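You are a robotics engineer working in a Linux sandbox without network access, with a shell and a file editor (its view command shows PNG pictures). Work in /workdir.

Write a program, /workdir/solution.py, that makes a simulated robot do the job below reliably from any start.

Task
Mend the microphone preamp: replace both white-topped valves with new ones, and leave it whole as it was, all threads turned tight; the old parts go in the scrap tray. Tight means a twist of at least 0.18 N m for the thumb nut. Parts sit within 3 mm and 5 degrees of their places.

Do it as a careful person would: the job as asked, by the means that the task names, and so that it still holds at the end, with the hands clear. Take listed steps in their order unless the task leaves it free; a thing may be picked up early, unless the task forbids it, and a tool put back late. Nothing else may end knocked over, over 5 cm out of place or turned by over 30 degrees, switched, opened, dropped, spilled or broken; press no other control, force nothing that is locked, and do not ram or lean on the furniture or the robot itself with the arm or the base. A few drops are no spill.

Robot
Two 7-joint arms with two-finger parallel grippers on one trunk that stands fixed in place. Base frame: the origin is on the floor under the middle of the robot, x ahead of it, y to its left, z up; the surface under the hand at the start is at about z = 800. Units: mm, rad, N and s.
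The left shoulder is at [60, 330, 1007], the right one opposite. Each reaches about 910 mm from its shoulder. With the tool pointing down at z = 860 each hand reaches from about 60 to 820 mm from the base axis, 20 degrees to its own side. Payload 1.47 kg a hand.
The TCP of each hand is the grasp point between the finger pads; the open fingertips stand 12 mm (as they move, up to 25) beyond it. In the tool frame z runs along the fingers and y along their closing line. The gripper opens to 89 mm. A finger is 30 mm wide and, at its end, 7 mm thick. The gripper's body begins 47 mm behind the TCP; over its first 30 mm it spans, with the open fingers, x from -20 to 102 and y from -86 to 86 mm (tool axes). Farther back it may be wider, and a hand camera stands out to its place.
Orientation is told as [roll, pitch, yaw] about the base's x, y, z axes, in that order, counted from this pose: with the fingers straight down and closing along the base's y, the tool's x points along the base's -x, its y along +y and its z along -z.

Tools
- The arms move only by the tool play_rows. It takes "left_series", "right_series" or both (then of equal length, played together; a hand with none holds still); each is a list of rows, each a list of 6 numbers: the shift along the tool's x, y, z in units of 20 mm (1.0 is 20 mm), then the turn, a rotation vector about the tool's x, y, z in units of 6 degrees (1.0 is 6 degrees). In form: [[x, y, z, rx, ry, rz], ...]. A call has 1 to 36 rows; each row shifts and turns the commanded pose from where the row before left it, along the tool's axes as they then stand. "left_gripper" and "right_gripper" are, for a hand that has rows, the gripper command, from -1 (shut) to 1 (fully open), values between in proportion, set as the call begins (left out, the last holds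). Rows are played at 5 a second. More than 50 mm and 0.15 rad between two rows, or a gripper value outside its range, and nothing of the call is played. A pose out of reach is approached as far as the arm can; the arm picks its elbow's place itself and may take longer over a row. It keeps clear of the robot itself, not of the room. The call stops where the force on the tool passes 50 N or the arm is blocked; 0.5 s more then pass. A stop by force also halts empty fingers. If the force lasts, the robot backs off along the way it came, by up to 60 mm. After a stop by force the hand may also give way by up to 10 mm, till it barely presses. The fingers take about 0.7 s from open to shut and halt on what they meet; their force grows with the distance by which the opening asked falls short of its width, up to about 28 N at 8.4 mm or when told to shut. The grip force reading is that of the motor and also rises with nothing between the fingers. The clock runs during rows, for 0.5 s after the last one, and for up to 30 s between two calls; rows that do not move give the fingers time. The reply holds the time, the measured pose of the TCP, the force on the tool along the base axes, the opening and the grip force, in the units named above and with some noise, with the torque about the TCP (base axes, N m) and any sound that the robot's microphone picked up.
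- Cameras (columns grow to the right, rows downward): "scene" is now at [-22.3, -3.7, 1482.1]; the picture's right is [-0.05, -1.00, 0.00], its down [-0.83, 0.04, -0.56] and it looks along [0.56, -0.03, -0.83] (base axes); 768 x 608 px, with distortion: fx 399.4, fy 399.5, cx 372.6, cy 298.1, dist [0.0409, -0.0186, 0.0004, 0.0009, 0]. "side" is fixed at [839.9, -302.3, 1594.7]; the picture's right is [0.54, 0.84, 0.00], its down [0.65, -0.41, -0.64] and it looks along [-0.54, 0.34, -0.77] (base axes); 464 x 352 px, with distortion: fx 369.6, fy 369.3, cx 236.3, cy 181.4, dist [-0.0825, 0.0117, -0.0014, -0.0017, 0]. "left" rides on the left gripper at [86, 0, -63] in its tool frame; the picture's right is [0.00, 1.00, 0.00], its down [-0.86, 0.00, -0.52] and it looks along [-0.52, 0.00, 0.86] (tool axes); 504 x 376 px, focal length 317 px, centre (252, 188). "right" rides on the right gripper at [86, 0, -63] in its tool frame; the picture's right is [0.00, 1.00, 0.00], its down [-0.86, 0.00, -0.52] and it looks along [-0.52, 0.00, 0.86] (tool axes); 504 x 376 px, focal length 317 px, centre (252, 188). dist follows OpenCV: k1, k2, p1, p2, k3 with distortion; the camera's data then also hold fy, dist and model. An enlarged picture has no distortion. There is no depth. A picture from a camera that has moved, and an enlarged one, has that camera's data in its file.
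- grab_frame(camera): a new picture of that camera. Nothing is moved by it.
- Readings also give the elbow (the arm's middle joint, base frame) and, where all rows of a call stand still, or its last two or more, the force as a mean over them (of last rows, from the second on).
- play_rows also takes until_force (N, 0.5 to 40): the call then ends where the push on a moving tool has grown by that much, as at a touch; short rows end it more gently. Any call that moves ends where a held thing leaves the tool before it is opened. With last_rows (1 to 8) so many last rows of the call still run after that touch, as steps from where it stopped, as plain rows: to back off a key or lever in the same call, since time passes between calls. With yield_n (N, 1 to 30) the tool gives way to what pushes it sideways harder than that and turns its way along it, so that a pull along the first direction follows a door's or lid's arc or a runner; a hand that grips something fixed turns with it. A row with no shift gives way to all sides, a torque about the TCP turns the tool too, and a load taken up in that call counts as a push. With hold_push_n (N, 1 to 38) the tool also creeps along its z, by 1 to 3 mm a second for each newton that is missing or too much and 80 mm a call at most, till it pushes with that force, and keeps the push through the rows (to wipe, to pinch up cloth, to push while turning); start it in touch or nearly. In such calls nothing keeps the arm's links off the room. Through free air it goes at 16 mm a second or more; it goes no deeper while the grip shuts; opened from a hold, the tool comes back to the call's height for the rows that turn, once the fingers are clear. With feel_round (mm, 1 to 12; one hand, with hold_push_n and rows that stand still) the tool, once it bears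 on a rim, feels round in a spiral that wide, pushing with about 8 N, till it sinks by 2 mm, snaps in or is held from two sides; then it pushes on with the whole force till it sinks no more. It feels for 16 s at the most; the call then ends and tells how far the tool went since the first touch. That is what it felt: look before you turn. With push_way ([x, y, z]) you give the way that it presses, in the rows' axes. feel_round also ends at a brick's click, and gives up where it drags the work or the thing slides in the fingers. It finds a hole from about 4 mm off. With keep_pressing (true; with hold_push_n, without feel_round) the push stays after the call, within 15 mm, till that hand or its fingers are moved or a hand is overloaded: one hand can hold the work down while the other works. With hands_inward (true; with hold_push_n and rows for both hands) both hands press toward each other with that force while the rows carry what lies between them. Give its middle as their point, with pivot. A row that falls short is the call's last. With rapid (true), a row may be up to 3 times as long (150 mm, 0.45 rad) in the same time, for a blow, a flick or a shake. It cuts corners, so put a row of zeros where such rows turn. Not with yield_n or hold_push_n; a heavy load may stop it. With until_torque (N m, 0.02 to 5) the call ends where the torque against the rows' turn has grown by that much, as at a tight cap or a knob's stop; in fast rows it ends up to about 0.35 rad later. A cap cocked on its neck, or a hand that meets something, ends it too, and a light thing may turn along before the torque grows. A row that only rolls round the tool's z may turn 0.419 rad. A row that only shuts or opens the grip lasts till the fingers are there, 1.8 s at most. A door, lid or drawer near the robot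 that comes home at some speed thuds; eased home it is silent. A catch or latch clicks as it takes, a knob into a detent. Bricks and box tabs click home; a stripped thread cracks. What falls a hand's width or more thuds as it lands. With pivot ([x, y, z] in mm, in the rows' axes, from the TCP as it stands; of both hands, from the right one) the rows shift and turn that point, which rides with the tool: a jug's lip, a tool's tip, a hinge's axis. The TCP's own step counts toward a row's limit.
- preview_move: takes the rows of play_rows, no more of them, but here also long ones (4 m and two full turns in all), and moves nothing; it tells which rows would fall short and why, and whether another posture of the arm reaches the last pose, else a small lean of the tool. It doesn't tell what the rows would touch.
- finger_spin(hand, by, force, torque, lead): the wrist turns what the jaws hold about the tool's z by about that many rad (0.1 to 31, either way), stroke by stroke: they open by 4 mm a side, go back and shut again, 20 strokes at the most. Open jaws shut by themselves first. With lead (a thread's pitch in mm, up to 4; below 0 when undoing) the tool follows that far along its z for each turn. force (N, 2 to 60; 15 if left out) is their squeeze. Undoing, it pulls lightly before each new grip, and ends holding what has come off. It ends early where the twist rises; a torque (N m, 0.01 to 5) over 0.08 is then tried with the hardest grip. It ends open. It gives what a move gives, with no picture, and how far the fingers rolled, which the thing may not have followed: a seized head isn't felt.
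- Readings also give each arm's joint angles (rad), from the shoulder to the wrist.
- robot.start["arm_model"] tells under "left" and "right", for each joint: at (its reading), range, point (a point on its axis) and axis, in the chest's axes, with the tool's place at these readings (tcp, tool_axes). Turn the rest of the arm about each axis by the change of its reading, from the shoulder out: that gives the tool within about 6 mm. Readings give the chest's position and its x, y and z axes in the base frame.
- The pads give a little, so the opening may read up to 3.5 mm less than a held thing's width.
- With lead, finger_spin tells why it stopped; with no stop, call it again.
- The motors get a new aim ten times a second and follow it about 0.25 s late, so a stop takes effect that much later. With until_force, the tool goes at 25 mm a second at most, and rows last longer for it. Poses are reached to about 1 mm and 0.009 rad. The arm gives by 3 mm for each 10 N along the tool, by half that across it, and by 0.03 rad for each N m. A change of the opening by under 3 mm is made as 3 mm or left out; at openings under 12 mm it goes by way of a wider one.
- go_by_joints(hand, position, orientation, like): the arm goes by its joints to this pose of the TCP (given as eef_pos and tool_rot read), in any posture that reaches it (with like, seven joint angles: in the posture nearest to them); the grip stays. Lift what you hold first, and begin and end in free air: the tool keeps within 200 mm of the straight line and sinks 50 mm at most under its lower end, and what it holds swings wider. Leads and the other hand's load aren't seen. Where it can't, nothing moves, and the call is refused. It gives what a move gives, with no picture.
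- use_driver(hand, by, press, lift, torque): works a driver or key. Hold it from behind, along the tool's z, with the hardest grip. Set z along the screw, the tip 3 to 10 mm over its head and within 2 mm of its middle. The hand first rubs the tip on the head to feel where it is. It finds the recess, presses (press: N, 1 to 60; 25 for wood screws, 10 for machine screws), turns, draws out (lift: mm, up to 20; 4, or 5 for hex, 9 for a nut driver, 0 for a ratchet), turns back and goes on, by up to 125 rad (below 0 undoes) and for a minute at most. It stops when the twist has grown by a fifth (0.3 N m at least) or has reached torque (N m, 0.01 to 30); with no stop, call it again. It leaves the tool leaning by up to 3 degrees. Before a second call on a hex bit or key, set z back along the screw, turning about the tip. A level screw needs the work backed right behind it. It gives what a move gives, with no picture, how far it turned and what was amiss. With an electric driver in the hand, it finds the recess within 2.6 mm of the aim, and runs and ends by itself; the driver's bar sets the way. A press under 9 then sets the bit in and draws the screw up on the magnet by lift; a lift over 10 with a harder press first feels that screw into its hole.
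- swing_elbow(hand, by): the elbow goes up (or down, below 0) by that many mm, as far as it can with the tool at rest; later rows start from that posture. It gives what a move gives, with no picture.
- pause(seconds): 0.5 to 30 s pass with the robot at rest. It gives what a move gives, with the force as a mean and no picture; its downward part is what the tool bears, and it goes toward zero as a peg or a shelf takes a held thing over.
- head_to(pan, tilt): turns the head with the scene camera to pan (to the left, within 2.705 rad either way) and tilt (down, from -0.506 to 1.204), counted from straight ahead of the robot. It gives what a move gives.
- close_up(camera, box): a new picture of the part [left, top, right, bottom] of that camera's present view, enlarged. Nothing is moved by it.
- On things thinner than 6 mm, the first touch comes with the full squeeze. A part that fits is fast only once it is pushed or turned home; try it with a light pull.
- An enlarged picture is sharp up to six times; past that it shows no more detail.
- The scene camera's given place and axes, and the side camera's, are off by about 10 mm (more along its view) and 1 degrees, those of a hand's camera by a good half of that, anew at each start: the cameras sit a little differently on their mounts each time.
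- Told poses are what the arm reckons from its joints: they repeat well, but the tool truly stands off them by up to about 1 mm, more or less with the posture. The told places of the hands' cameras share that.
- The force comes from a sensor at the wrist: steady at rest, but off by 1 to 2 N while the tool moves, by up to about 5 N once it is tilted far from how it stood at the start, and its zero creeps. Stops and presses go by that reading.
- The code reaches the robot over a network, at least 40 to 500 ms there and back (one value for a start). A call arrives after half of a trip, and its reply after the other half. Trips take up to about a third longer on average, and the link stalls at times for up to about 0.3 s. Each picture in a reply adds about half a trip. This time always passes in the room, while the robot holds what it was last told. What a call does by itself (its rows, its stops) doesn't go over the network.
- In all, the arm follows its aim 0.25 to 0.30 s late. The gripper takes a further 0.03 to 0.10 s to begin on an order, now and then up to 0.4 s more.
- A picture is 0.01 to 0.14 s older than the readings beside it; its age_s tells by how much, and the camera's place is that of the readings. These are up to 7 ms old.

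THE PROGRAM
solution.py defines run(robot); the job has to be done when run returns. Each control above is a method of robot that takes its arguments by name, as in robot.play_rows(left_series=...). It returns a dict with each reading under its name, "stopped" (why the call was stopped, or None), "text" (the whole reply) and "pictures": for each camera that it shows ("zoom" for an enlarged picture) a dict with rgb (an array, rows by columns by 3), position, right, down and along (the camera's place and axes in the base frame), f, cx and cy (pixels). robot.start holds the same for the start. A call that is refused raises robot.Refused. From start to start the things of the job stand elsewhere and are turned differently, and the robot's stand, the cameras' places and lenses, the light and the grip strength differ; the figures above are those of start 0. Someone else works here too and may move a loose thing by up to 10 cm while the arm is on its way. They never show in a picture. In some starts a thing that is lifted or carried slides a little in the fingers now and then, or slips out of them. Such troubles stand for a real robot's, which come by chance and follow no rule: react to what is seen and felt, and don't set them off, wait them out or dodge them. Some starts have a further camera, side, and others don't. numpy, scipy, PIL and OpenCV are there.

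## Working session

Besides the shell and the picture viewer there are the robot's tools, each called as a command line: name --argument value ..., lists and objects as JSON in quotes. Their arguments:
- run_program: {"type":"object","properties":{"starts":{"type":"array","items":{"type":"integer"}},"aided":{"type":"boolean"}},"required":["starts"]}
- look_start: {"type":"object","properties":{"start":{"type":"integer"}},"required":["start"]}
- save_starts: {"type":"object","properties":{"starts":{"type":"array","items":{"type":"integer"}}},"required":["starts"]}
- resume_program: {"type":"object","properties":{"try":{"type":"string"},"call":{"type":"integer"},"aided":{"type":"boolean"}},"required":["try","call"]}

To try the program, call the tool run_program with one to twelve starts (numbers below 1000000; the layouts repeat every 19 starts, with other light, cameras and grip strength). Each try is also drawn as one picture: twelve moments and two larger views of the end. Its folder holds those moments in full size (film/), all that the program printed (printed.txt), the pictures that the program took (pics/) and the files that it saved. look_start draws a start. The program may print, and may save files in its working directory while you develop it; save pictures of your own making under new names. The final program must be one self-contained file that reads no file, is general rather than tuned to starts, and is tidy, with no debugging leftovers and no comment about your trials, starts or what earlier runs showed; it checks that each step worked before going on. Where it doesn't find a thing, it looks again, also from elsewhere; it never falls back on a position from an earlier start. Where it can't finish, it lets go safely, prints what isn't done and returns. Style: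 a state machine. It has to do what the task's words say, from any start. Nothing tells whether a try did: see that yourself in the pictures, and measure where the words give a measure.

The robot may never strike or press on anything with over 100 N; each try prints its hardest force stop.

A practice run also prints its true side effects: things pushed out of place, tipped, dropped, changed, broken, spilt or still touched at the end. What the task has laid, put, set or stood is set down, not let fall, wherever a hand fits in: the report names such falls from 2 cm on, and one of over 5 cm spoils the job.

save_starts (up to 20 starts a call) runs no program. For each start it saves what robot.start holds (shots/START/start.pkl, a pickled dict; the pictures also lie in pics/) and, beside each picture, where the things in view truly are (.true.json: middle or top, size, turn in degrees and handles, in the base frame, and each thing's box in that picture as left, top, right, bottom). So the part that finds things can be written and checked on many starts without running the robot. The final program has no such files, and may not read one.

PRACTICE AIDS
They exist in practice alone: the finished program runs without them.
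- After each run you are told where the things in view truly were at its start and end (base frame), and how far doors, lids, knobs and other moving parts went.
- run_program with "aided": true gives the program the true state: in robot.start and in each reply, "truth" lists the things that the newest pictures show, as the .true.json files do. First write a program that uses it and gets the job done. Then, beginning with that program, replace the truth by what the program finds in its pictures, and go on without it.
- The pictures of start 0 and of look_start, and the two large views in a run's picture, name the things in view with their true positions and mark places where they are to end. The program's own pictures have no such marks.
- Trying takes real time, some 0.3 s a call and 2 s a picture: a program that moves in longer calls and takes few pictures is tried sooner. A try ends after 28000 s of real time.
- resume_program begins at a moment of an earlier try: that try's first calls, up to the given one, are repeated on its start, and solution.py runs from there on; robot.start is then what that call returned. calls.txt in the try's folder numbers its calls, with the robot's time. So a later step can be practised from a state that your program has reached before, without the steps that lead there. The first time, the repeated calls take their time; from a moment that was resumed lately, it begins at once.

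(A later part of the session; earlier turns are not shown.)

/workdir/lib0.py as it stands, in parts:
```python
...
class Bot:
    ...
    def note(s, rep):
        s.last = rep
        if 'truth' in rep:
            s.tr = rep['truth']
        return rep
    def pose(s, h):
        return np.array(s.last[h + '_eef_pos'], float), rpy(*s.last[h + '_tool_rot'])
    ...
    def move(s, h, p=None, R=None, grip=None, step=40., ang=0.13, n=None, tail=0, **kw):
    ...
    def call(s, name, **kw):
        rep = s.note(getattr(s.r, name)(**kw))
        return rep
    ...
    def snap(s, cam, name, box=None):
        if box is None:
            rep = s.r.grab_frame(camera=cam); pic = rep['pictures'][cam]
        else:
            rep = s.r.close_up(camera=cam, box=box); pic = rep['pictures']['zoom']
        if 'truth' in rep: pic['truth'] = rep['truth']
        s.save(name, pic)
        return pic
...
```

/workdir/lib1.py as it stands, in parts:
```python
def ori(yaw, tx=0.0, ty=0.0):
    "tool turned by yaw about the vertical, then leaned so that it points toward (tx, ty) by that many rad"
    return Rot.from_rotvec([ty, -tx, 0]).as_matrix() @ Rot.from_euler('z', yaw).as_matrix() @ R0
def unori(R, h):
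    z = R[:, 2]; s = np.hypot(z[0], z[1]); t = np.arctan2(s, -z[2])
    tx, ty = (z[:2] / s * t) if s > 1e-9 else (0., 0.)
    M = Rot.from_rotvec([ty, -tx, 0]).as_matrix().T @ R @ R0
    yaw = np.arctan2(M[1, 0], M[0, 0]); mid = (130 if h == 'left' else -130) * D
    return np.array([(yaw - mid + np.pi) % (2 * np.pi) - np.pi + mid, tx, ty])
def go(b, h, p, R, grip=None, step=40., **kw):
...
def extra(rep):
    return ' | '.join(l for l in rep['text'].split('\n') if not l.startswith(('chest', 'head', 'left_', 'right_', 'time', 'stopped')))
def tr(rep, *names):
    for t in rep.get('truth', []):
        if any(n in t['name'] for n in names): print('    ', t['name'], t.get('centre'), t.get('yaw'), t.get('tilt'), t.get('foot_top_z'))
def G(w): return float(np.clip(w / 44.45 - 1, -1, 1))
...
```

View /workdir/v/a.png

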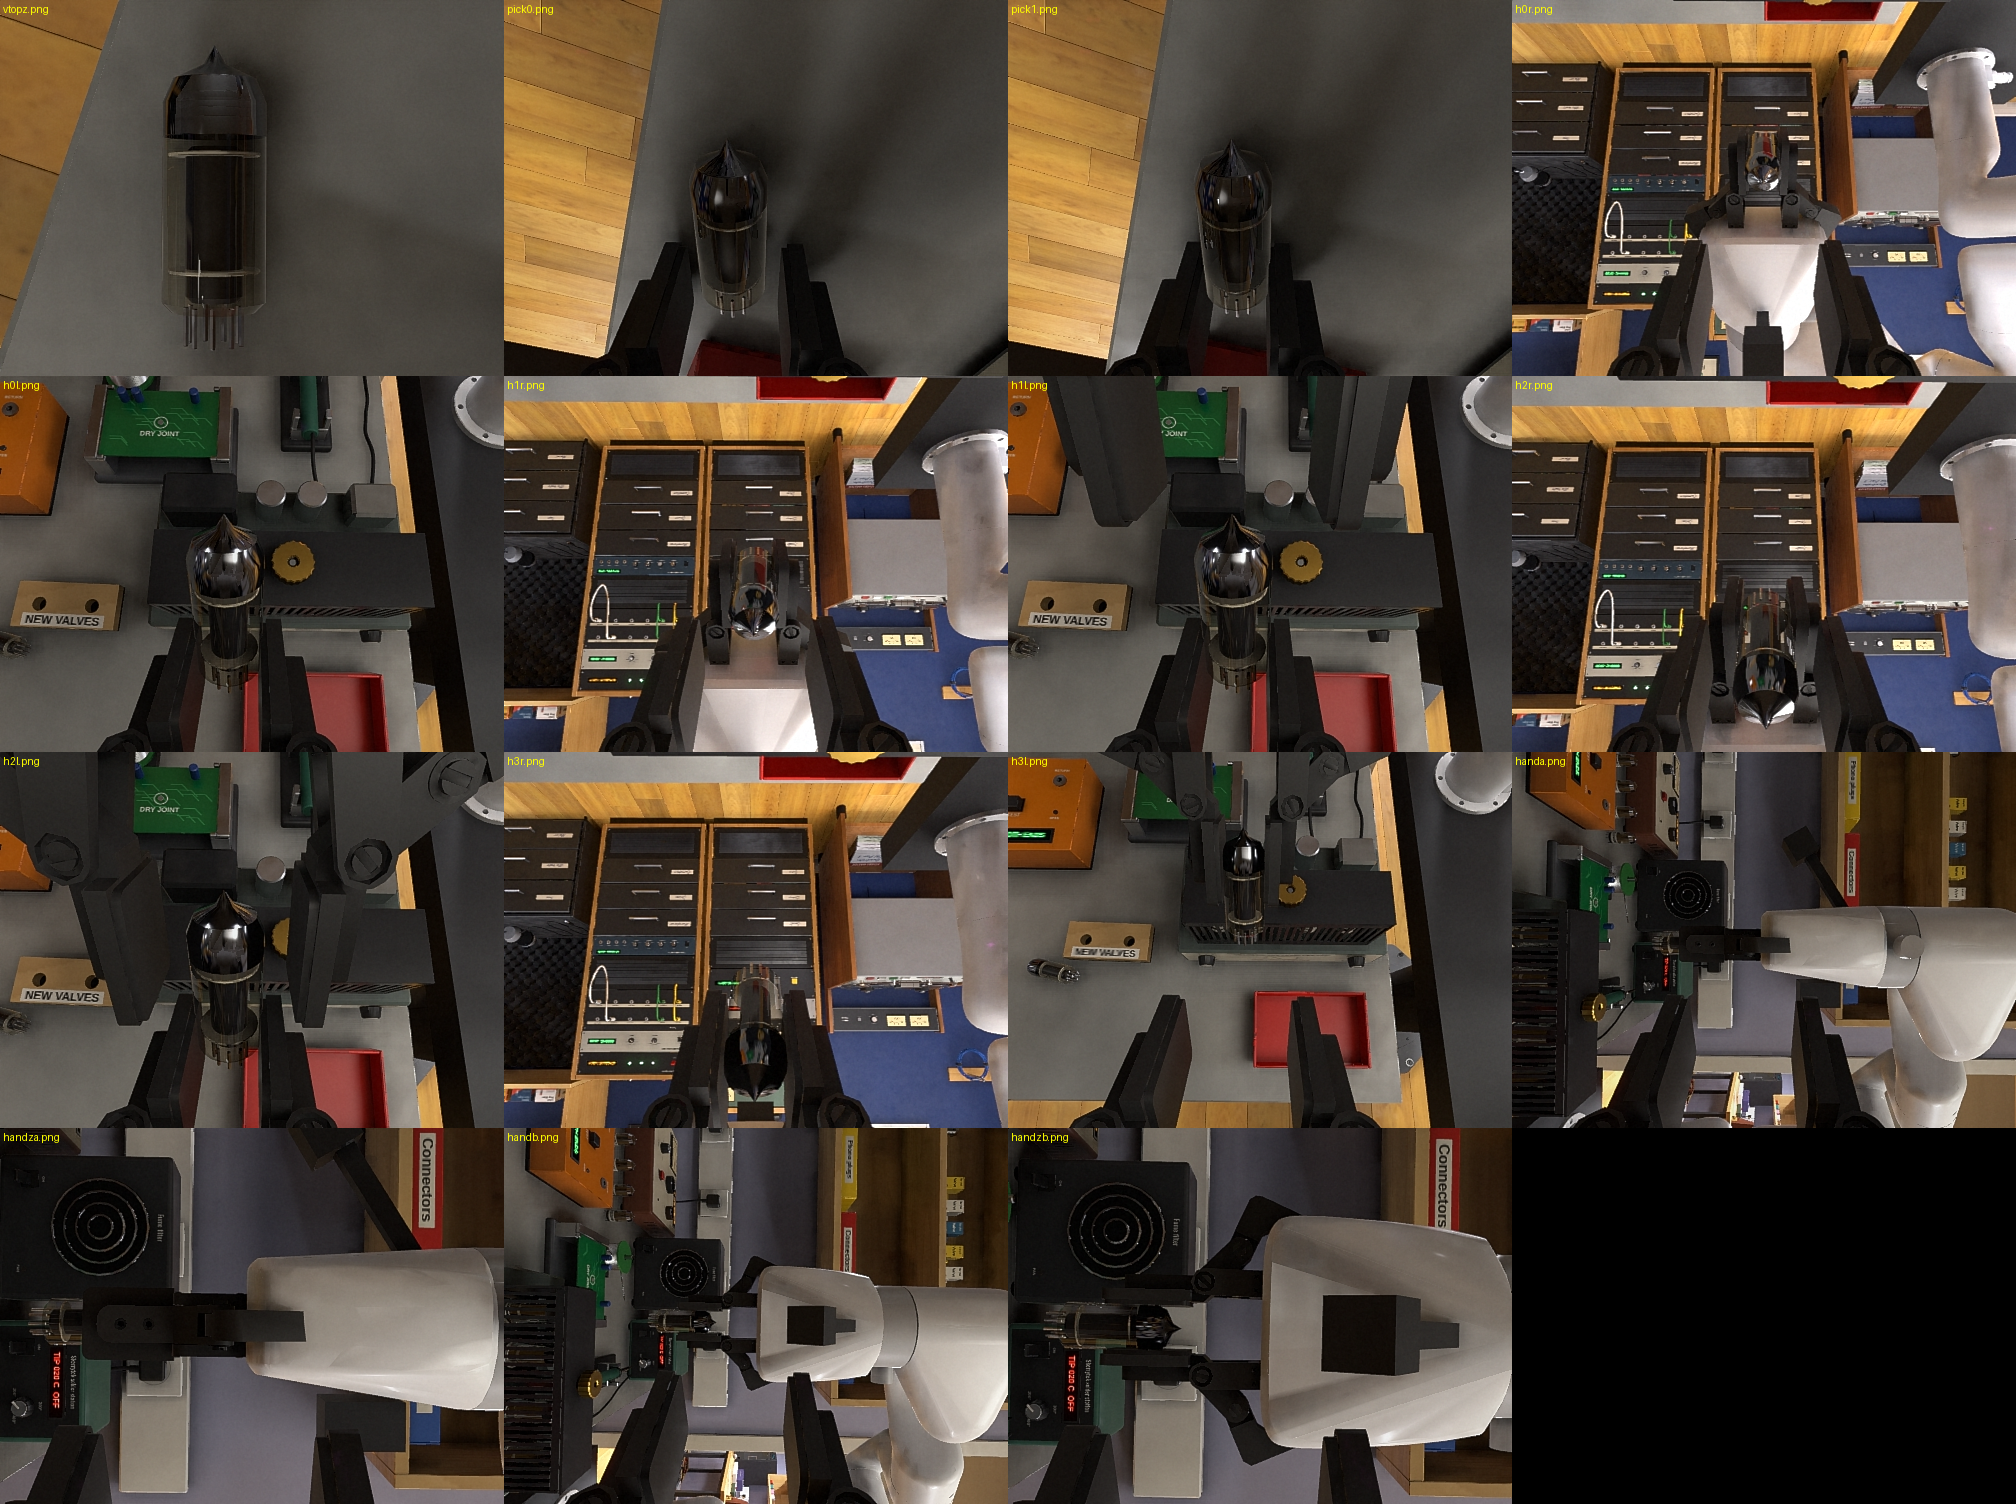

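View /workdir/v/b.png

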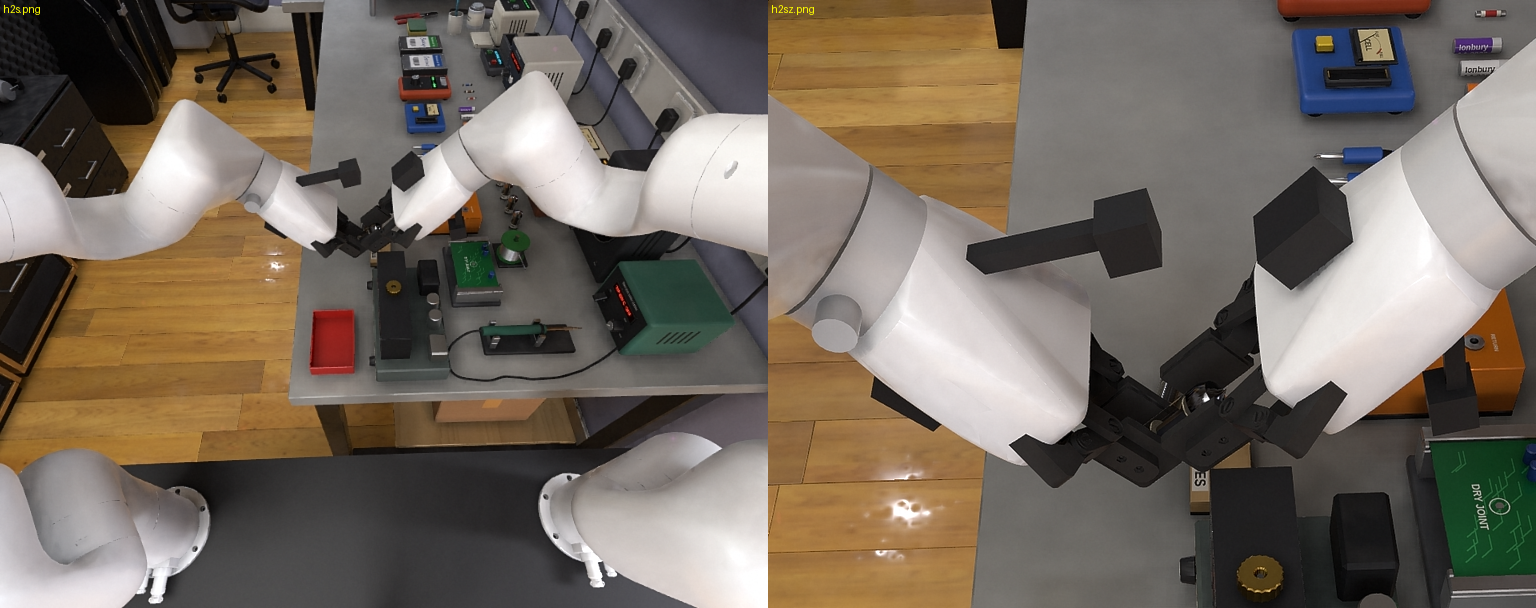

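```bash
cd /workdir; sed -n 30,60p runs/004_start0/calls.txt | tr '\n' ';'; cat > ex5.py <<'E'
def run(robot):
    b = Bot(robot)
    h = 'left'
    R = ori(0)
    S = np.array([456., -44, 0])
    go(b, h, S + [0, 0, 990], R, grip=G(34))
    go(b, h, S + [0, 0, 910], R, step=15)
    b.move(h, S + [0, 0, 910], R, tail=2)
    b.snap(h, 'v0')
    b.move(h, grip=-1, tail=3)
    b.snap(h, 'v1z', [168, 150, 336, 376])
    rep = b.move(h, S + [0, 0, 930], R, step=3)
    tr(rep, 'white')
    b.snap(h, 'v2z', [168, 150, 336, 376])
    def rd(tag):
        rep = b.call('pause', seconds=0.5)
        w = [t for t in rep['truth'] if 'white' in t['name'] and t['centre'][0] > 420]
        print('   ', tag, rep[h + '_eef_pos'], 'F', rep[h + '_mean force'], 'T', rep[h + '_wrist_torque'], [(t['centre'], t['tilt']) for t in w])
    for dx, dy in [(0, 0), (1, 0), (0, 1), (2, 0), (0, -2), (-3, 0), (0, 3)]:
        print('OFFSET', dx, dy)
        b.move(h, S + [dx, dy, 922], R, tail=2)
        b.move(h, S + [dx, dy, 922], R, tail=2)
        rep = b.move(h, S + [dx, dy, 904], R, step=0.6, until_force=4)
        rd('touch')
        for k in range(4 if (dx, dy) != (0, 0) else 7):
            p = b.pose(h)[0]
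            rep = b.note(robot.play_rows(left_series=[[0, 0, 1.5 / 20, 0, 0, 0]] + [[0] * 6] * 2))
            print('      ', rep[h + '_eef_pos'], rep[h + '_mean force'], rep[h + '_wrist_torque'], [(t['centre'], t['tilt']) for t in rep['truth'] if 'white' in t['name'] and t['centre'][0] > 420], extra(rep), rep['stopped'])
        b.move(h, b.pose(h)[0] * [1, 1, 0] + [0, 0, 926], R, step=4)
        rd('out')
E
cat lib0.py lib1.py ex5.py > solution.py
```

```text
30 197.3 s finger_spin;31 275.4 s finger_spin;32 275.5 s grab_frame;33 276.4 s play_rows;34 278.2 s play_rows;35 279.8 s play_rows;36 282.9 s play_rows;37 284.5 s play_rows;38 286.1 s play_rows;39 288.3 s play_rows;40 290.7 s play_rows;41 292.1 s play_rows;42 292.2 s grab_frame;43 294.4 s play_rows;44 296.4 s play_rows;45 298.8 s play_rows;46 300.4 s pause;47 300.5 s grab_frame;48 302.6 s play_rows;49 302.6 s grab_frame;50 305.1 s play_rows;51 305.1 s grab_frame;52 305.2 s close_up;53 305.3 s close_up;54 309.8 s play_rows;55 309.8 s grab_frame;56 309.9 s close_up;57 311.2 s play_rows;58 312.4 s play_rows;59 312.4 s grab_frame;60 314.5 s play_rows;
```

resume_program --try "004_start0" --call 50 --aided true

```text
start 0: the program ran to its end; ended at 415 s after 81 calls; force stops 0; side effects: preamp guard is still touched; preamp dead0 is still touched; picture: runs/006_start0/film.png
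truly, at the start (base frame, mm): microphone preamp middle [387.0, -68.0, 869.0], turned -180.0 degrees; valve guard middle [387.0, -44.0, 889.0], turned -180.0 degrees; silver-topped valve middle [485.0, 115.0, 811.0], turned 18.0 degrees; silver-topped valve middle [414.0, -44.0, 884.0], turned -180.0 degrees; silver-topped valve middle [657.0, 7.0, 811.0], turned -14.0 degrees; silver-topped valve middle [318.0, -44.0, 884.0], turned -180.0 degrees; thumb nut middle [387.0, -44.0, 934.0], turned -180.0 degrees; white-topped valve middle [456.0, -44.0, 884.0], turned -180.0 degrees; white-topped valve middle [360.0, -44.0, 884.0], turned -180.0 degrees; scrap tray top [355.0, 70.0, 803.0], turned 180.0 degrees; soldering iron middle [352.0, -302.0, 841.0], turned -90.0 degrees; scrap tray middle [355.0, 70.0, 815.0], turned 180.0 degrees; circuit board middle [510.0, -220.0, 850.0], turned 180.0 degrees; soldering iron cord middle [297.0, -270.0, 809.0]; soldering iron rest middle [350.0, -300.0, 825.0], turned -90.0 degrees; circuit board holder middle [510.0, -220.0, 823.0], turned 180.0 degrees
truly, at the end (base frame, mm): microphone preamp middle [387.0, -68.0, 869.0], turned 180.0 degrees; valve guard middle [387.0, -300.0, 1062.0], turned -180.0 degrees; silver-topped valve middle [485.0, 115.0, 811.0], turned 18.0 degrees; silver-topped valve middle [414.0, -44.0, 884.0], turned 180.0 degrees; silver-topped valve middle [657.0, 7.0, 811.0], turned -14.0 degrees; silver-topped valve middle [318.0, -44.0, 884.0], turned 180.0 degrees; thumb nut middle [560.0, 80.0, 807.0], turned 138.0 degrees; white-topped valve middle [456.0, -41.0, 894.0], turned 180.0 degrees; white-topped valve middle [360.0, -44.0, 884.0], turned 180.0 degrees; scrap tray top [355.0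, 70.0, 803.0], turned 180.0 degrees; valve holder middle [595.0, -30.0, 808.0], turned 178.0 degrees; scrap tray middle [355.0, 70.0, 815.0], turned 180.0 degrees; circuit board middle [510.0, -220.0, 850.0], turned 180.0 degrees; circuit board holder middle [510.0, -220.0, 823.0], turned 180.0 degrees; soldering iron middle [352.0, -302.0, 841.0], turned -90.0 degrees; soldering iron rest middle [350.0, -300.0, 825.0], turned -90.0 degrees
truly, parts that move: lead tester test button slides from 0 (shut) to 3 (open) mm: -0 at the start, -0 to -0 on the way, -0 at the end; tip temperature knob turns from 0 (shut) to 270 (open) degrees: 0 at the start, 0 to 0 on the way, 0 at the end; soldering station power switch turns from 0 (shut) to 48 (open) degrees: -0 at the start, -0 to -0 on the way, -0 at the end
], 0)]
       [453.6, -44.2, 916.9] [0.39, -0.03, 2.45] [0.04, 0.06, 0.01] [([453.0, -44.0, 891.0], 0)] left joints allow a turn about the tool's z of: [0.873, -5.411] None
       [453.7, -44.3, 916.9] [-0.44, 0.94, 6.26] [0.08, 0.13, 0.01] [([454.0, -45.0, 891.0], 0)] left joints allow a turn about the tool's z of: [0.873, -5.411] None
       [453.5, -44.4, 916.9] [0.26, 1.25, 7.57] [0.1, 0.1, 0.0] [([453.0, -45.0, 891.0], 0)] left joints allow a turn about the tool's z of: [0.873, -5.411] None
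       [453.8, -44.5, 916.9] [-1.44, 1.18, 10.64] [0.08, 0.18, -0.01] [([454.0, -45.0, 891.0], 0)] left joints allow a turn about the tool's z of: [0.873, -5.411] None
left t=400.4 want [453.8 -44.5 926. ] err [-1.1  0.3 -6.6] rerr [0.17 0.   0.  ] F [0.5, -0.2, -0.1] T [0.04, 0.05, 0.0] w 21.6 28.1 None []
    out [453.0, -44.4, 919.9] F [0.5, -0.12, -0.05] T [0.04, 0.06, 0.0] [([453.0, -45.0, 894.0], 0)]
OFFSET 0 3
left t=402.7 want [456. -41. 922.] err [-0.1  0.  -0.1] rerr [0.11 0.   0.  ] F [0.5, -0.2, 0.0] T [0.03, 0.05, 0.0] w 21.6 27.9 None []
left t=403.9 want [456. -41. 922.] err [-0.1  0.  -0.1] rerr [0.11 0.   0.  ] F [0.4, -0.1, 0.0] T [0.03, 0.05, 0.0] w 21.6 27.5 None []
left t=407.1 want [456. -41. 904.] err [ 0.1 -0.2 12.8] rerr [0.11 0.   0.  ] F [0.5, -0.2, 0.7] T [0.02, 0.03, 0.01] w 21.6 27.2 stopped in row 13 (left hand): the force on the tool changed by as much as was asked; the commanded pose now lies on the row's line, as far along as the tool got []
    touch [456.1, -41.2, 916.9] F [0.38, -0.06, 0.7] T [0.02, 0.05, 0.0] [([456.0, -41.0, 891.0], 0)]
       [456.2, -41.0, 916.8] [-0.23, -0.39, 3.17] [0.05, 0.08, 0.02] [([456.0, -41.0, 891.0], 0)] left joints allow a turn about the tool's z of: [0.873, -5.411] None
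       [456.9, -41.0, 916.9] [-0.77, 0.66, 5.71] [0.1, 0.09, 0.02] [([457.0, -41.0, 891.0], 0)] left joints allow a turn about the tool's z of: [0.873, -5.411] None
       [456.8, -40.9, 916.9] [-0.13, -0.17, 6.64] [0.04, 0.08, 0.03] [([457.0, -41.0, 891.0], 0)] left joints allow a turn about the tool's z of: [0.873, -5.411] None
       [457.0, -41.1, 916.9] [-1.06, 1.24, 9.97] [0.1, 0.11, 0.03] [([457.0, -42.0, 891.0], 0)] left joints allow a turn about the tool's z of: [0.873, -5.411] None
left t=414.2 want [457.  -41.1 926. ] err [-1.   1.  -6.4] rerr [0.11 0.29 0.11] F [0.5, -0.1, -0.1] T [0.02, 0.07, 0.0] w 21.6 27.9 None []
    out [456.0, -40.4, 920.0] F [0.52, -0.06, -0.06] T [0.03, 0.07, 0.0] [([456.0, -41.0, 894.0], 0)]
```

```bash
cd /workdir; cut -c1-230 runs/006_start0/printed.txt | grep -v -E "^(chest|head|left t)"
```

```text
     white-topped valve [457.0, -44.0, 904.0] 179.0 1 [874.0, 934.0]
     white-topped valve [360.0, -44.0, 884.0] -180.0 0 [854.0, 914.0]
OFFSET 0 0
    touch [456.4, -44.5, 916.4] F [0.25, -0.33, 0.96] T [0.07, 0.01, 0.01] [([457.0, -45.0, 891.0], 1)]
       [456.5, -44.7, 916.3] [-0.43, 0.3, 3.56] [0.12, 0.03, 0.01] [([457.0, -45.0, 890.0], 1)] left joints allow a turn about the tool's z of: [0.873, -5.411] None
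       [456.5, -44.7, 916.3] [-1.35, 1.26, 5.8] [0.15, 0.06, 0.02] [([457.0, -45.0, 890.0], 1)] left joints allow a turn about the tool's z of: [0.873, -5.411] None
       [456.5, -44.8, 916.3] [-1.97, 1.96, 7.53] [0.19, 0.09, 0.02] [([457.0, -45.0, 890.0], 1)] left joints allow a turn about the tool's z of: [0.873, -5.411] None
       [456.5, -44.9, 916.3] [-3.16, 3.18, 10.9] [0.25, 0.14, 0.02] [([457.0, -45.0, 890.0], 1)] left joints allow a turn about the tool's z of: [0.873, -5.411] None
       [456.5, -44.7, 916.2] [-3.35, 2.5, 12.11] [0.2, 0.13, 0.02] [([457.0, -45.0, 890.0], 1)] left joints allow a turn about the tool's z of: [0.873, -5.585] None
       [456.5, -44.9, 916.2] [-4.81, 4.87, 15.86] [0.32, 0.22, 0.03] [([457.0, -45.0, 890.0], 1)] left joints allow a turn about the tool's z of: [0.873, -5.585] None
       [456.4, -44.8, 916.2] [-5.05, 4.34, 17.15] [0.29, 0.22, 0.02] [([457.0, -45.0, 890.0], 1)] left joints allow a turn about the tool's z of: [0.873, -5.585] None
    out [456.0, -44.4, 916.0] F [1.22, -0.47, 2.5] T [0.05, -0.04, 0.01] [([456.0, -45.0, 890.0], 0)]
OFFSET 1 0
    touch [457.8, -44.8, 916.8] F [0.48, -0.32, 0.63] T [0.04, 0.02, 0.01] [([458.0, -45.0, 891.0], 0)]
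       [457.5, -44.9, 916.6] [0.41, -0.02, 2.06] [0.06, 0.04, 0.0] [([457.0, -45.0, 891.0], 0)] left joints allow a turn about the tool's z of: [0.873, -5.411] None
       [457.4, -44.7, 916.6] [-0.78, -0.15, 5.53] [0.04, 0.07, 0.0] [([457.0, -45.0, 891.0], 0)] left joints allow a turn about the tool's z of: [0.873, -5.585] None
       [457.4, -44.9, 916.6] [-1.55, 1.76, 7.75] [0.14, 0.09, 0.01] [([457.0, -45.0, 891.0], 0)] left joints allow a turn about the tool's z of: [0.873, -5.585] None
       [457.4, -44.8, 916.5] [-2.46, 1.71, 10.59] [0.13, 0.14, 0.0] [([457.0, -45.0, 891.0], 0)] left joints allow a turn about the tool's z of: [0.873, -5.585] None
    out [457.3, -44.4, 920.1] F [0.31, -0.17, 0.04] T [0.03, 0.03, 0.0] [([457.0, -44.0, 894.0], 1)]
OFFSET 0 1
    touch [456.6, -43.7, 915.9] F [0.33, -0.18, 1.27] T [0.05, 0.03, 0.01] [([457.0, -44.0, 890.0], 0)]
       [456.6, -43.6, 915.7] [0.19, -0.39, 3.42] [0.04, 0.05, 0.01] [([457.0, -44.0, 890.0], 0)] left joints allow a turn about the tool's z of: [0.873, -5.411] None
       [456.5, -43.7, 915.4] [0.5, 0.39, 4.8] [0.08, 0.04, 0.01] [([457.0, -44.0, 890.0], 0)] left joints allow a turn about the tool's z of: [0.873, -5.585] None
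       [456.6, -43.6, 915.4] [-1.2, 0.32, 6.88] [0.04, 0.11, 0.01] [([457.0, -44.0, 890.0], 0)] left joints allow a turn about the tool's z of: [0.873, -5.585] None
       [456.3, -43.6, 915.1] [-1.31, 0.98, 9.39] [0.09, 0.09, 0.0] [([456.0, -44.0, 890.0], 0)] left joints allow a turn about the tool's z of: [0.873, -5.585] None
    out [456.4, -43.5, 920.4] F [0.19, -0.2, -0.07] T [0.03, 0.02, 0.01] [([456.0, -44.0, 895.0], 0)]
OFFSET 2 0
    touch [458.2, -44.2, 916.9] F [0.46, -0.21, 0.63] T [0.05, 0.04, 0.01] [([458.0, -44.0, 891.0], 0)]
       [458.3, -44.4, 916.8] [0.24, -0.02, 2.23] [0.04, 0.05, 0.01] [([458.0, -45.0, 891.0], 0)] left joints allow a turn about the tool's z of: [0.873, -5.585] None
       [458.4, -44.5, 916.8] [-0.66, 0.94, 5.98] [0.12, 0.06, 0.01] [([458.0, -45.0, 891.0], 0)] left joints allow a turn about the tool's z of: [0.873, -5.585] None
       [458.5, -44.7, 916.8] [-1.26, 1.52, 7.64] [0.16, 0.08, 0.01] [([458.0, -45.0, 891.0], 0)] left joints allow a turn about the tool's z of: [0.873, -5.585] None
       [458.4, -44.6, 916.8] [-2.33, 1.6, 10.64] [0.14, 0.11, 0.02] [([458.0, -45.0, 891.0], 0)] left joints allow a turn about the tool's z of: [0.873, -5.585] None
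    out [458.3, -44.1, 920.1] F [0.35, -0.13, -0.01] T [0.01, 0.03, 0.01] [([458.0, -44.0, 894.0], 0)]
OFFSET 0 -2
    touch [455.1, -46.0, 917.0] F [0.47, -0.08, 0.66] T [0.02, 0.05, 0.01] [([455.0, -46.0, 891.0], 0)]
       [455.2, -46.1, 916.9] [0.26, 0.19, 2.32] [0.01, 0.05, 0.01] [([455.0, -46.0, 891.0], 0)] left joints allow a turn about the tool's z of: [0.873, -5.411] None
       [455.3, -46.3, 916.9] [-0.58, 1.18, 6.09] [0.07, 0.11, 0.0] [([455.0, -46.0, 891.0], 0)] left joints allow a turn about the tool's z of: [0.873, -5.411] None
       [455.5, -46.6, 916.9] [-0.81, 1.46, 7.66] [0.07, 0.14, 0.01] [([456.0, -47.0, 891.0], 0)] left joints allow a turn about the tool's z of: [0.873, -5.411] None
       [455.6, -46.5, 916.9] [-1.85, 1.68, 10.74] [0.06, 0.2, 0.01] [([456.0, -47.0, 891.0], 0)] left joints allow a turn about the tool's z of: [0.873, -5.411] None
    out [455.4, -46.0, 919.9] F [0.42, -0.09, -0.04] T [0.02, 0.05, 0.01] [([455.0, -46.0, 894.0], 0)]
OFFSET -3 0
    touch [453.5, -44.1, 917.0] F [0.68, -0.41, 0.87] T [0.02, 0.06, 0.0] [([453.0, -44.0, 891.0], 0)]
       [453.6, -44.2, 916.9] [0.39, -0.03, 2.45] [0.04, 0.06, 0.01] [([453.0, -44.0, 891.0], 0)] left joints allow a turn about the tool's z of: [0.873, -5.411] None
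       [453.7, -44.3, 916.9] [-0.44, 0.94, 6.26] [0.08, 0.13, 0.01] [([454.0, -45.0, 891.0], 0)] left joints allow a turn about the tool's z of: [0.873, -5.411] None
       [453.5, -44.4, 916.9] [0.26, 1.25, 7.57] [0.1, 0.1, 0.0] [([453.0, -45.0, 891.0], 0)] left joints allow a turn about the tool's z of: [0.873, -5.411] None
       [453.8, -44.5, 916.9] [-1.44, 1.18, 10.64] [0.08, 0.18, -0.01] [([454.0, -45.0, 891.0], 0)] left joints allow a turn about the tool's z of: [0.873, -5.411] None
    out [453.0, -44.4, 919.9] F [0.5, -0.12, -0.05] T [0.04, 0.06, 0.0] [([453.0, -45.0, 894.0], 0)]
OFFSET 0 3
    touch [456.1, -41.2, 916.9] F [0.38, -0.06, 0.7] T [0.02, 0.05, 0.0] [([456.0, -41.0, 891.0], 0)]
       [456.2, -41.0, 916.8] [-0.23, -0.39, 3.17] [0.05, 0.08, 0.02] [([456.0, -41.0, 891.0], 0)] left joints allow a turn about the tool's z of: [0.873, -5.411] None
       [456.9, -41.0, 916.9] [-0.77, 0.66, 5.71] [0.1, 0.09, 0.02] [([457.0, -41.0, 891.0], 0)] left joints allow a turn about the tool's z of: [0.873, -5.411] None
       [456.8, -40.9, 916.9] [-0.13, -0.17, 6.64] [0.04, 0.08, 0.03] [([457.0, -41.0, 891.0], 0)] left joints allow a turn about the tool's z of: [0.873, -5.411] None
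       [457.0, -41.1, 916.9] [-1.06, 1.24, 9.97] [0.1, 0.11, 0.03] [([457.0, -42.0, 891.0], 0)] left joints allow a turn about the tool's z of: [0.873, -5.411] None
    out [456.0, -40.4, 920.0] F [0.52, -0.06, -0.06] T [0.03, 0.07, 0.0] [([456.0, -41.0, 894.0], 0)]
```

```bash
cd /workdir; cat > lib2.py <<'E'
class H:
    def __init__(s, b, h):
        s.b = b; s.h = h; s.sync()
    def sync(s):
        s.p, s.R = s.b.pose(s.h)
    def play(s, rows, grip=None, **kw):
        a = {s.h + '_series': rows}
        if grip is not None: a[s.h + '_gripper'] = grip
        return s.b.note(s.b.r.play_rows(**a, **kw))
    def go(s, p=None, R=None, grip=None, step=40., tail=0, quiet=False, **kw):
        p = s.p if p is None else np.array(p, float); R = s.R if R is None else R
        a0, a1 = unori(s.R, s.h), unori(R, s.h)
        n = int(max(1, np.ceil(np.linalg.norm(p - s.p) / step), np.ceil((abs(a1[0] - a0[0]) + np.linalg.norm(a1[1:] - a0[1:])) / 0.14)))
        rows = []; Rp = s.R
        for i in range(1, n + 1):
            Rn = ori(*(a0 + (a1 - a0) * i / n))
            rows.append([float(v) for v in list(Rp.T @ (p - s.p) / n / 20) + list(Rot.from_matrix(Rp.T @ Rn).as_rotvec() / (6 * D))]); Rp = Rn
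        rows += [[0.] * 6] * tail
        while rows:
            rep = s.play(rows[:36], grip, **kw); rows = rows[36:]
            if rep['stopped']: break
        if rep['stopped']: s.sync()
        else: s.p, s.R = p, R
        q, Rq = s.b.pose(s.h); h = s.h
        if not quiet: print(f"{h} t={rep['time']} want", p, 'err', q - p, 'rerr', Rot.from_matrix(Rq @ R.T).as_rotvec() / D, 'F', rep[h + '_force'], 'w', rep[h + '_gripper_width'], (rep['stopped'] or '')[:60])
        return rep
    def settle(s, p, R=None):
        s.go(p, R, tail=1, quiet=True)
        q, Rq = s.b.pose(s.h)
        if np.linalg.norm(q - p) > 0.3:
            s.p = q; s.R = Rq
            s.go(p, R, tail=1, quiet=True)
def extra(rep):
    return ' | '.join(l for l in rep['text'].split('\n') if not l.startswith(('chest', 'head', 'left_', 'right_', 'time', 'stopped', 'left joints', 'right joints')))
E
cat > ex6.py <<'E'
def run(robot):
    b = Bot(robot)
    h = 'left'; A = H(b, h)
    R = ori(0)
    S = np.array([456., -44, 0])
    A.go(S + [0, 0, 990], R, grip=G(34))
    A.go(S + [0, 0, 910], R, step=15)
    A.settle(S + [0, 0, 910], R)
    A.go(grip=-1, tail=3)
    def rd(tag, rep):
        w = [t for t in rep['truth'] if 'white' in t['name'] and t['centre'][0] > 420]
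        print('   ', tag, rep['time'], rep[h + '_eef_pos'], rep[h + '_tool_rot'], 'F', rep[h + '_force'], 'T', rep[h + '_wrist_torque'], [(t['centre'], t['tilt']) for t in w], rep['stopped'], extra(rep))
    def pull():
        for k in range(7):
            rd('pull', A.go(A.p + [0, 0, 2], step=1, tail=1, quiet=True))
        A.go(A.p + [0, 0, 10], step=4, quiet=True); A.sync()
    pull()
    for dx, dy, n, fr in [(0, 0, 15, 3), (1, 1, 15, 3), (-2, 0, 20, 3), (0, 2.5, 20, 4), (2, -2, 20, 4)]:
        print('OFFSET', dx, dy, n, fr)
        A.settle(S + [dx, dy, 921], R)
        rd('above', b.last)
        rep = A.play([[0.] * 6] * 4, hold_push_n=n, feel_round=fr)
        rd('feel', rep)
        if dx == 0 and dy == 0: print(rep['text']); print(list(rep))
        rd('pause', b.call('pause', seconds=0.5))
        A.sync()
        pull()
E
cat lib0.py lib1.py lib2.py ex6.py > solution.py
```

```text
(no output)
```

resume_program --try "004_start0" --call 50 --aided true

```text
start 0: the program ran to its end; ended at 447 s after 73 calls; force stops 0; side effects: preamp guard is still touched; preamp dead0 is still touched; picture: runs/007_start0/film.png
truly, at the start (base frame, mm): microphone preamp middle [387.0, -68.0, 869.0], turned -180.0 degrees; valve guard middle [387.0, -44.0, 889.0], turned -180.0 degrees; silver-topped valve middle [485.0, 115.0, 811.0], turned 18.0 degrees; silver-topped valve middle [414.0, -44.0, 884.0], turned -180.0 degrees; silver-topped valve middle [657.0, 7.0, 811.0], turned -14.0 degrees; silver-topped valve middle [318.0, -44.0, 884.0], turned -180.0 degrees; thumb nut middle [387.0, -44.0, 934.0], turned -180.0 degrees; white-topped valve middle [456.0, -44.0, 884.0], turned -180.0 degrees; white-topped valve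 middle [360.0, -44.0, 884.0], turned -180.0 degrees; scrap tray top [355.0, 70.0, 803.0], turned 180.0 degrees; soldering iron middle [352.0, -302.0, 841.0], turned -90.0 degrees; scrap tray middle [355.0, 70.0, 815.0], turned 180.0 degrees; circuit board middle [510.0, -220.0, 850.0], turned 180.0 degrees; soldering iron cord middle [297.0, -270.0, 809.0]; soldering iron rest middle [350.0, -300.0, 825.0], turned -90.0 degrees; circuit board holder middle [510.0, -220.0, 823.0], turned 180.0 degrees
truly, at the end (base frame, mm): microphone preamp middle [387.0, -68.0, 869.0], turned -180.0 degrees; valve guard middle [387.0, -300.0, 1062.0], turned -180.0 degrees; silver-topped valve middle [485.0, 115.0, 811.0], turned 18.0 degrees; silver-topped valve middle [414.0, -44.0, 884.0], turned -180.0 degrees; silver-topped valve middle [657.0, 7.0, 811.0], turned -14.0 degrees; silver-topped valve middle [318.0, -44.0, 884.0], turned -180.0 degrees; thumb nut middle [560.0, 80.0, 807.0], turned 138.0 degrees; white-topped valve middle [456.0, -44.0, 908.0], turned -167.0 degrees; white-topped valve middle [360.0, -44.0, 884.0], turned -180.0 degrees; scrap tray top [355.0, 70.0, 803.0], turned 180.0 degrees; valve holder middle [595.0, -30.0, 808.0], turned 178.0 degrees; scrap tray middle [355.0, 70.0, 815.0], turned 180.0 degrees; circuit board middle [510.0, -220.0, 850.0], turned 180.0 degrees; circuit board holder middle [510.0, -220.0, 823.0], turned 180.0 degrees; soldering iron middle [352.0, -302.0, 841.0], turned -90.0 degrees; soldering iron rest middle [350.0, -300.0, 825.0], turned -90.0 degrees
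truly, parts that move: tip temperature knob turns from 0 (shut) to 270 (open) degrees: 0 at the start, 0 to 0 on the way, 0 at the end; soldering station power switch turns from 0 (shut) to 48 (open) degrees: -0 at the start, -0 to -0 on the way, -0 at the end
, -43.7, 909.4] [0.007, -0.007, 0.005] F [1.0, -1.1, -4.5] T [-0.01, 0.01, 0.01] [([458.0, -44.0, 885.0], 5)] None 
    pull 409.6 [458.9, -43.8, 911.1] [0.007, -0.007, 0.005] F [0.8, -0.8, -6.9] T [-0.02, -0.01, 0.01] [([458.0, -44.0, 886.0], 5)] None 
    pull 411.6 [458.4, -44.0, 915.5] [0.007, -0.009, 0.005] F [0.9, -0.1, 1.8] T [0.02, 0.0, 0.01] [([458.0, -44.0, 891.0], 5)] None heard: pop
    pull 412.8 [458.3, -44.0, 916.5] [0.007, -0.005, 0.006] F [0.2, 0.1, 0.3] T [0.0, 0.03, 0.0] [([458.0, -44.0, 892.0], 5)] None 
    pull 414.0 [458.2, -44.1, 918.8] [0.007, -0.007, 0.005] F [0.4, -0.1, -0.1] T [0.03, 0.03, 0.01] [([458.0, -44.0, 894.0], 5)] None 
    pull 415.2 [458.2, -44.0, 920.5] [0.007, -0.007, 0.005] F [0.4, 0.0, -0.1] T [0.02, 0.04, 0.01] [([458.0, -44.0, 896.0], 5)] None 
    pull 416.4 [458.2, -43.7, 922.5] [0.007, -0.007, 0.005] F [0.5, -0.2, -0.1] T [0.04, 0.05, 0.01] [([458.0, -44.0, 898.0], 5)] None 
OFFSET 2 -2 20 4
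    above 420.4 [458.0, -46.3, 921.7] [-0.002, 0.003, -0.004] F [0.5, -0.1, 0.0] T [0.01, 0.06, 0.02] [([457.0, -47.0, 897.0], 6)] None 
    feel 436.0 [455.4, -43.5, 908.0] [0.0, -0.002, -0.024] F [0.9, -0.2, 0.3] T [0.05, 0.05, 0.0] [([456.0, -44.0, 884.0], 0)] stopped in row 4 (left hand): it sank and bears again, or is held from two sides; the commanded pose is now the measured one the left tool went since the first touch: [-3.4, 3.2, -7.8] | heard: snap
    pause 437.0 [455.4, -43.5, 908.0] [0.0, -0.002, -0.024] F [0.4, -0.1, 0.4] T [0.05, 0.05, 0.0] [([456.0, -44.0, 884.0], 0)] None 
    pull 438.3 [455.4, -43.5, 908.0] [0.0, -0.002, -0.024] F [1.3, -1.1, -4.6] T [0.01, 0.02, 0.01] [([456.0, -44.0, 884.0], 0)] None 
    pull 439.5 [455.3, -43.6, 909.7] [0.0, -0.002, -0.024] F [0.6, -0.5, -6.9] T [0.0, 0.01, 0.01] [([456.0, -44.0, 886.0], 0)] None 
    pull 440.8 [455.7, -44.1, 915.1] [-0.002, -0.004, -0.024] F [0.3, -0.3, 2.0] T [-0.02, 0.01, 0.01] [([456.0, -44.0, 891.0], 0)] None heard: pop
    pull 442.0 [455.4, -43.4, 915.7] [0.0, -0.002, -0.024] F [0.3, 0.1, 0.4] T [0.01, 0.06, 0.01] [([456.0, -44.0, 892.0], 0)] None 
    pull 443.2 [455.3, -43.5, 918.2] [0.0, -0.002, -0.024] F [0.4, 0.0, 0.0] T [0.0, 0.04, 0.01] [([456.0, -44.0, 894.0], 0)] None 
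    pull 444.4 [455.3, -43.6, 919.9] [0.0, -0.002, -0.024] F [0.4, -0.1, 0.0] T [0.01, 0.05, 0.01] [([456.0, -44.0, 896.0], 0)] None 
    pull 445.6 [455.0, -43.1, 922.2] [0.0, -0.002, -0.024] F [0.3, 0.0, 0.1] T [0.01, 0.03, 0.01] [([456.0, -44.0, 898.0], 0)] None
```

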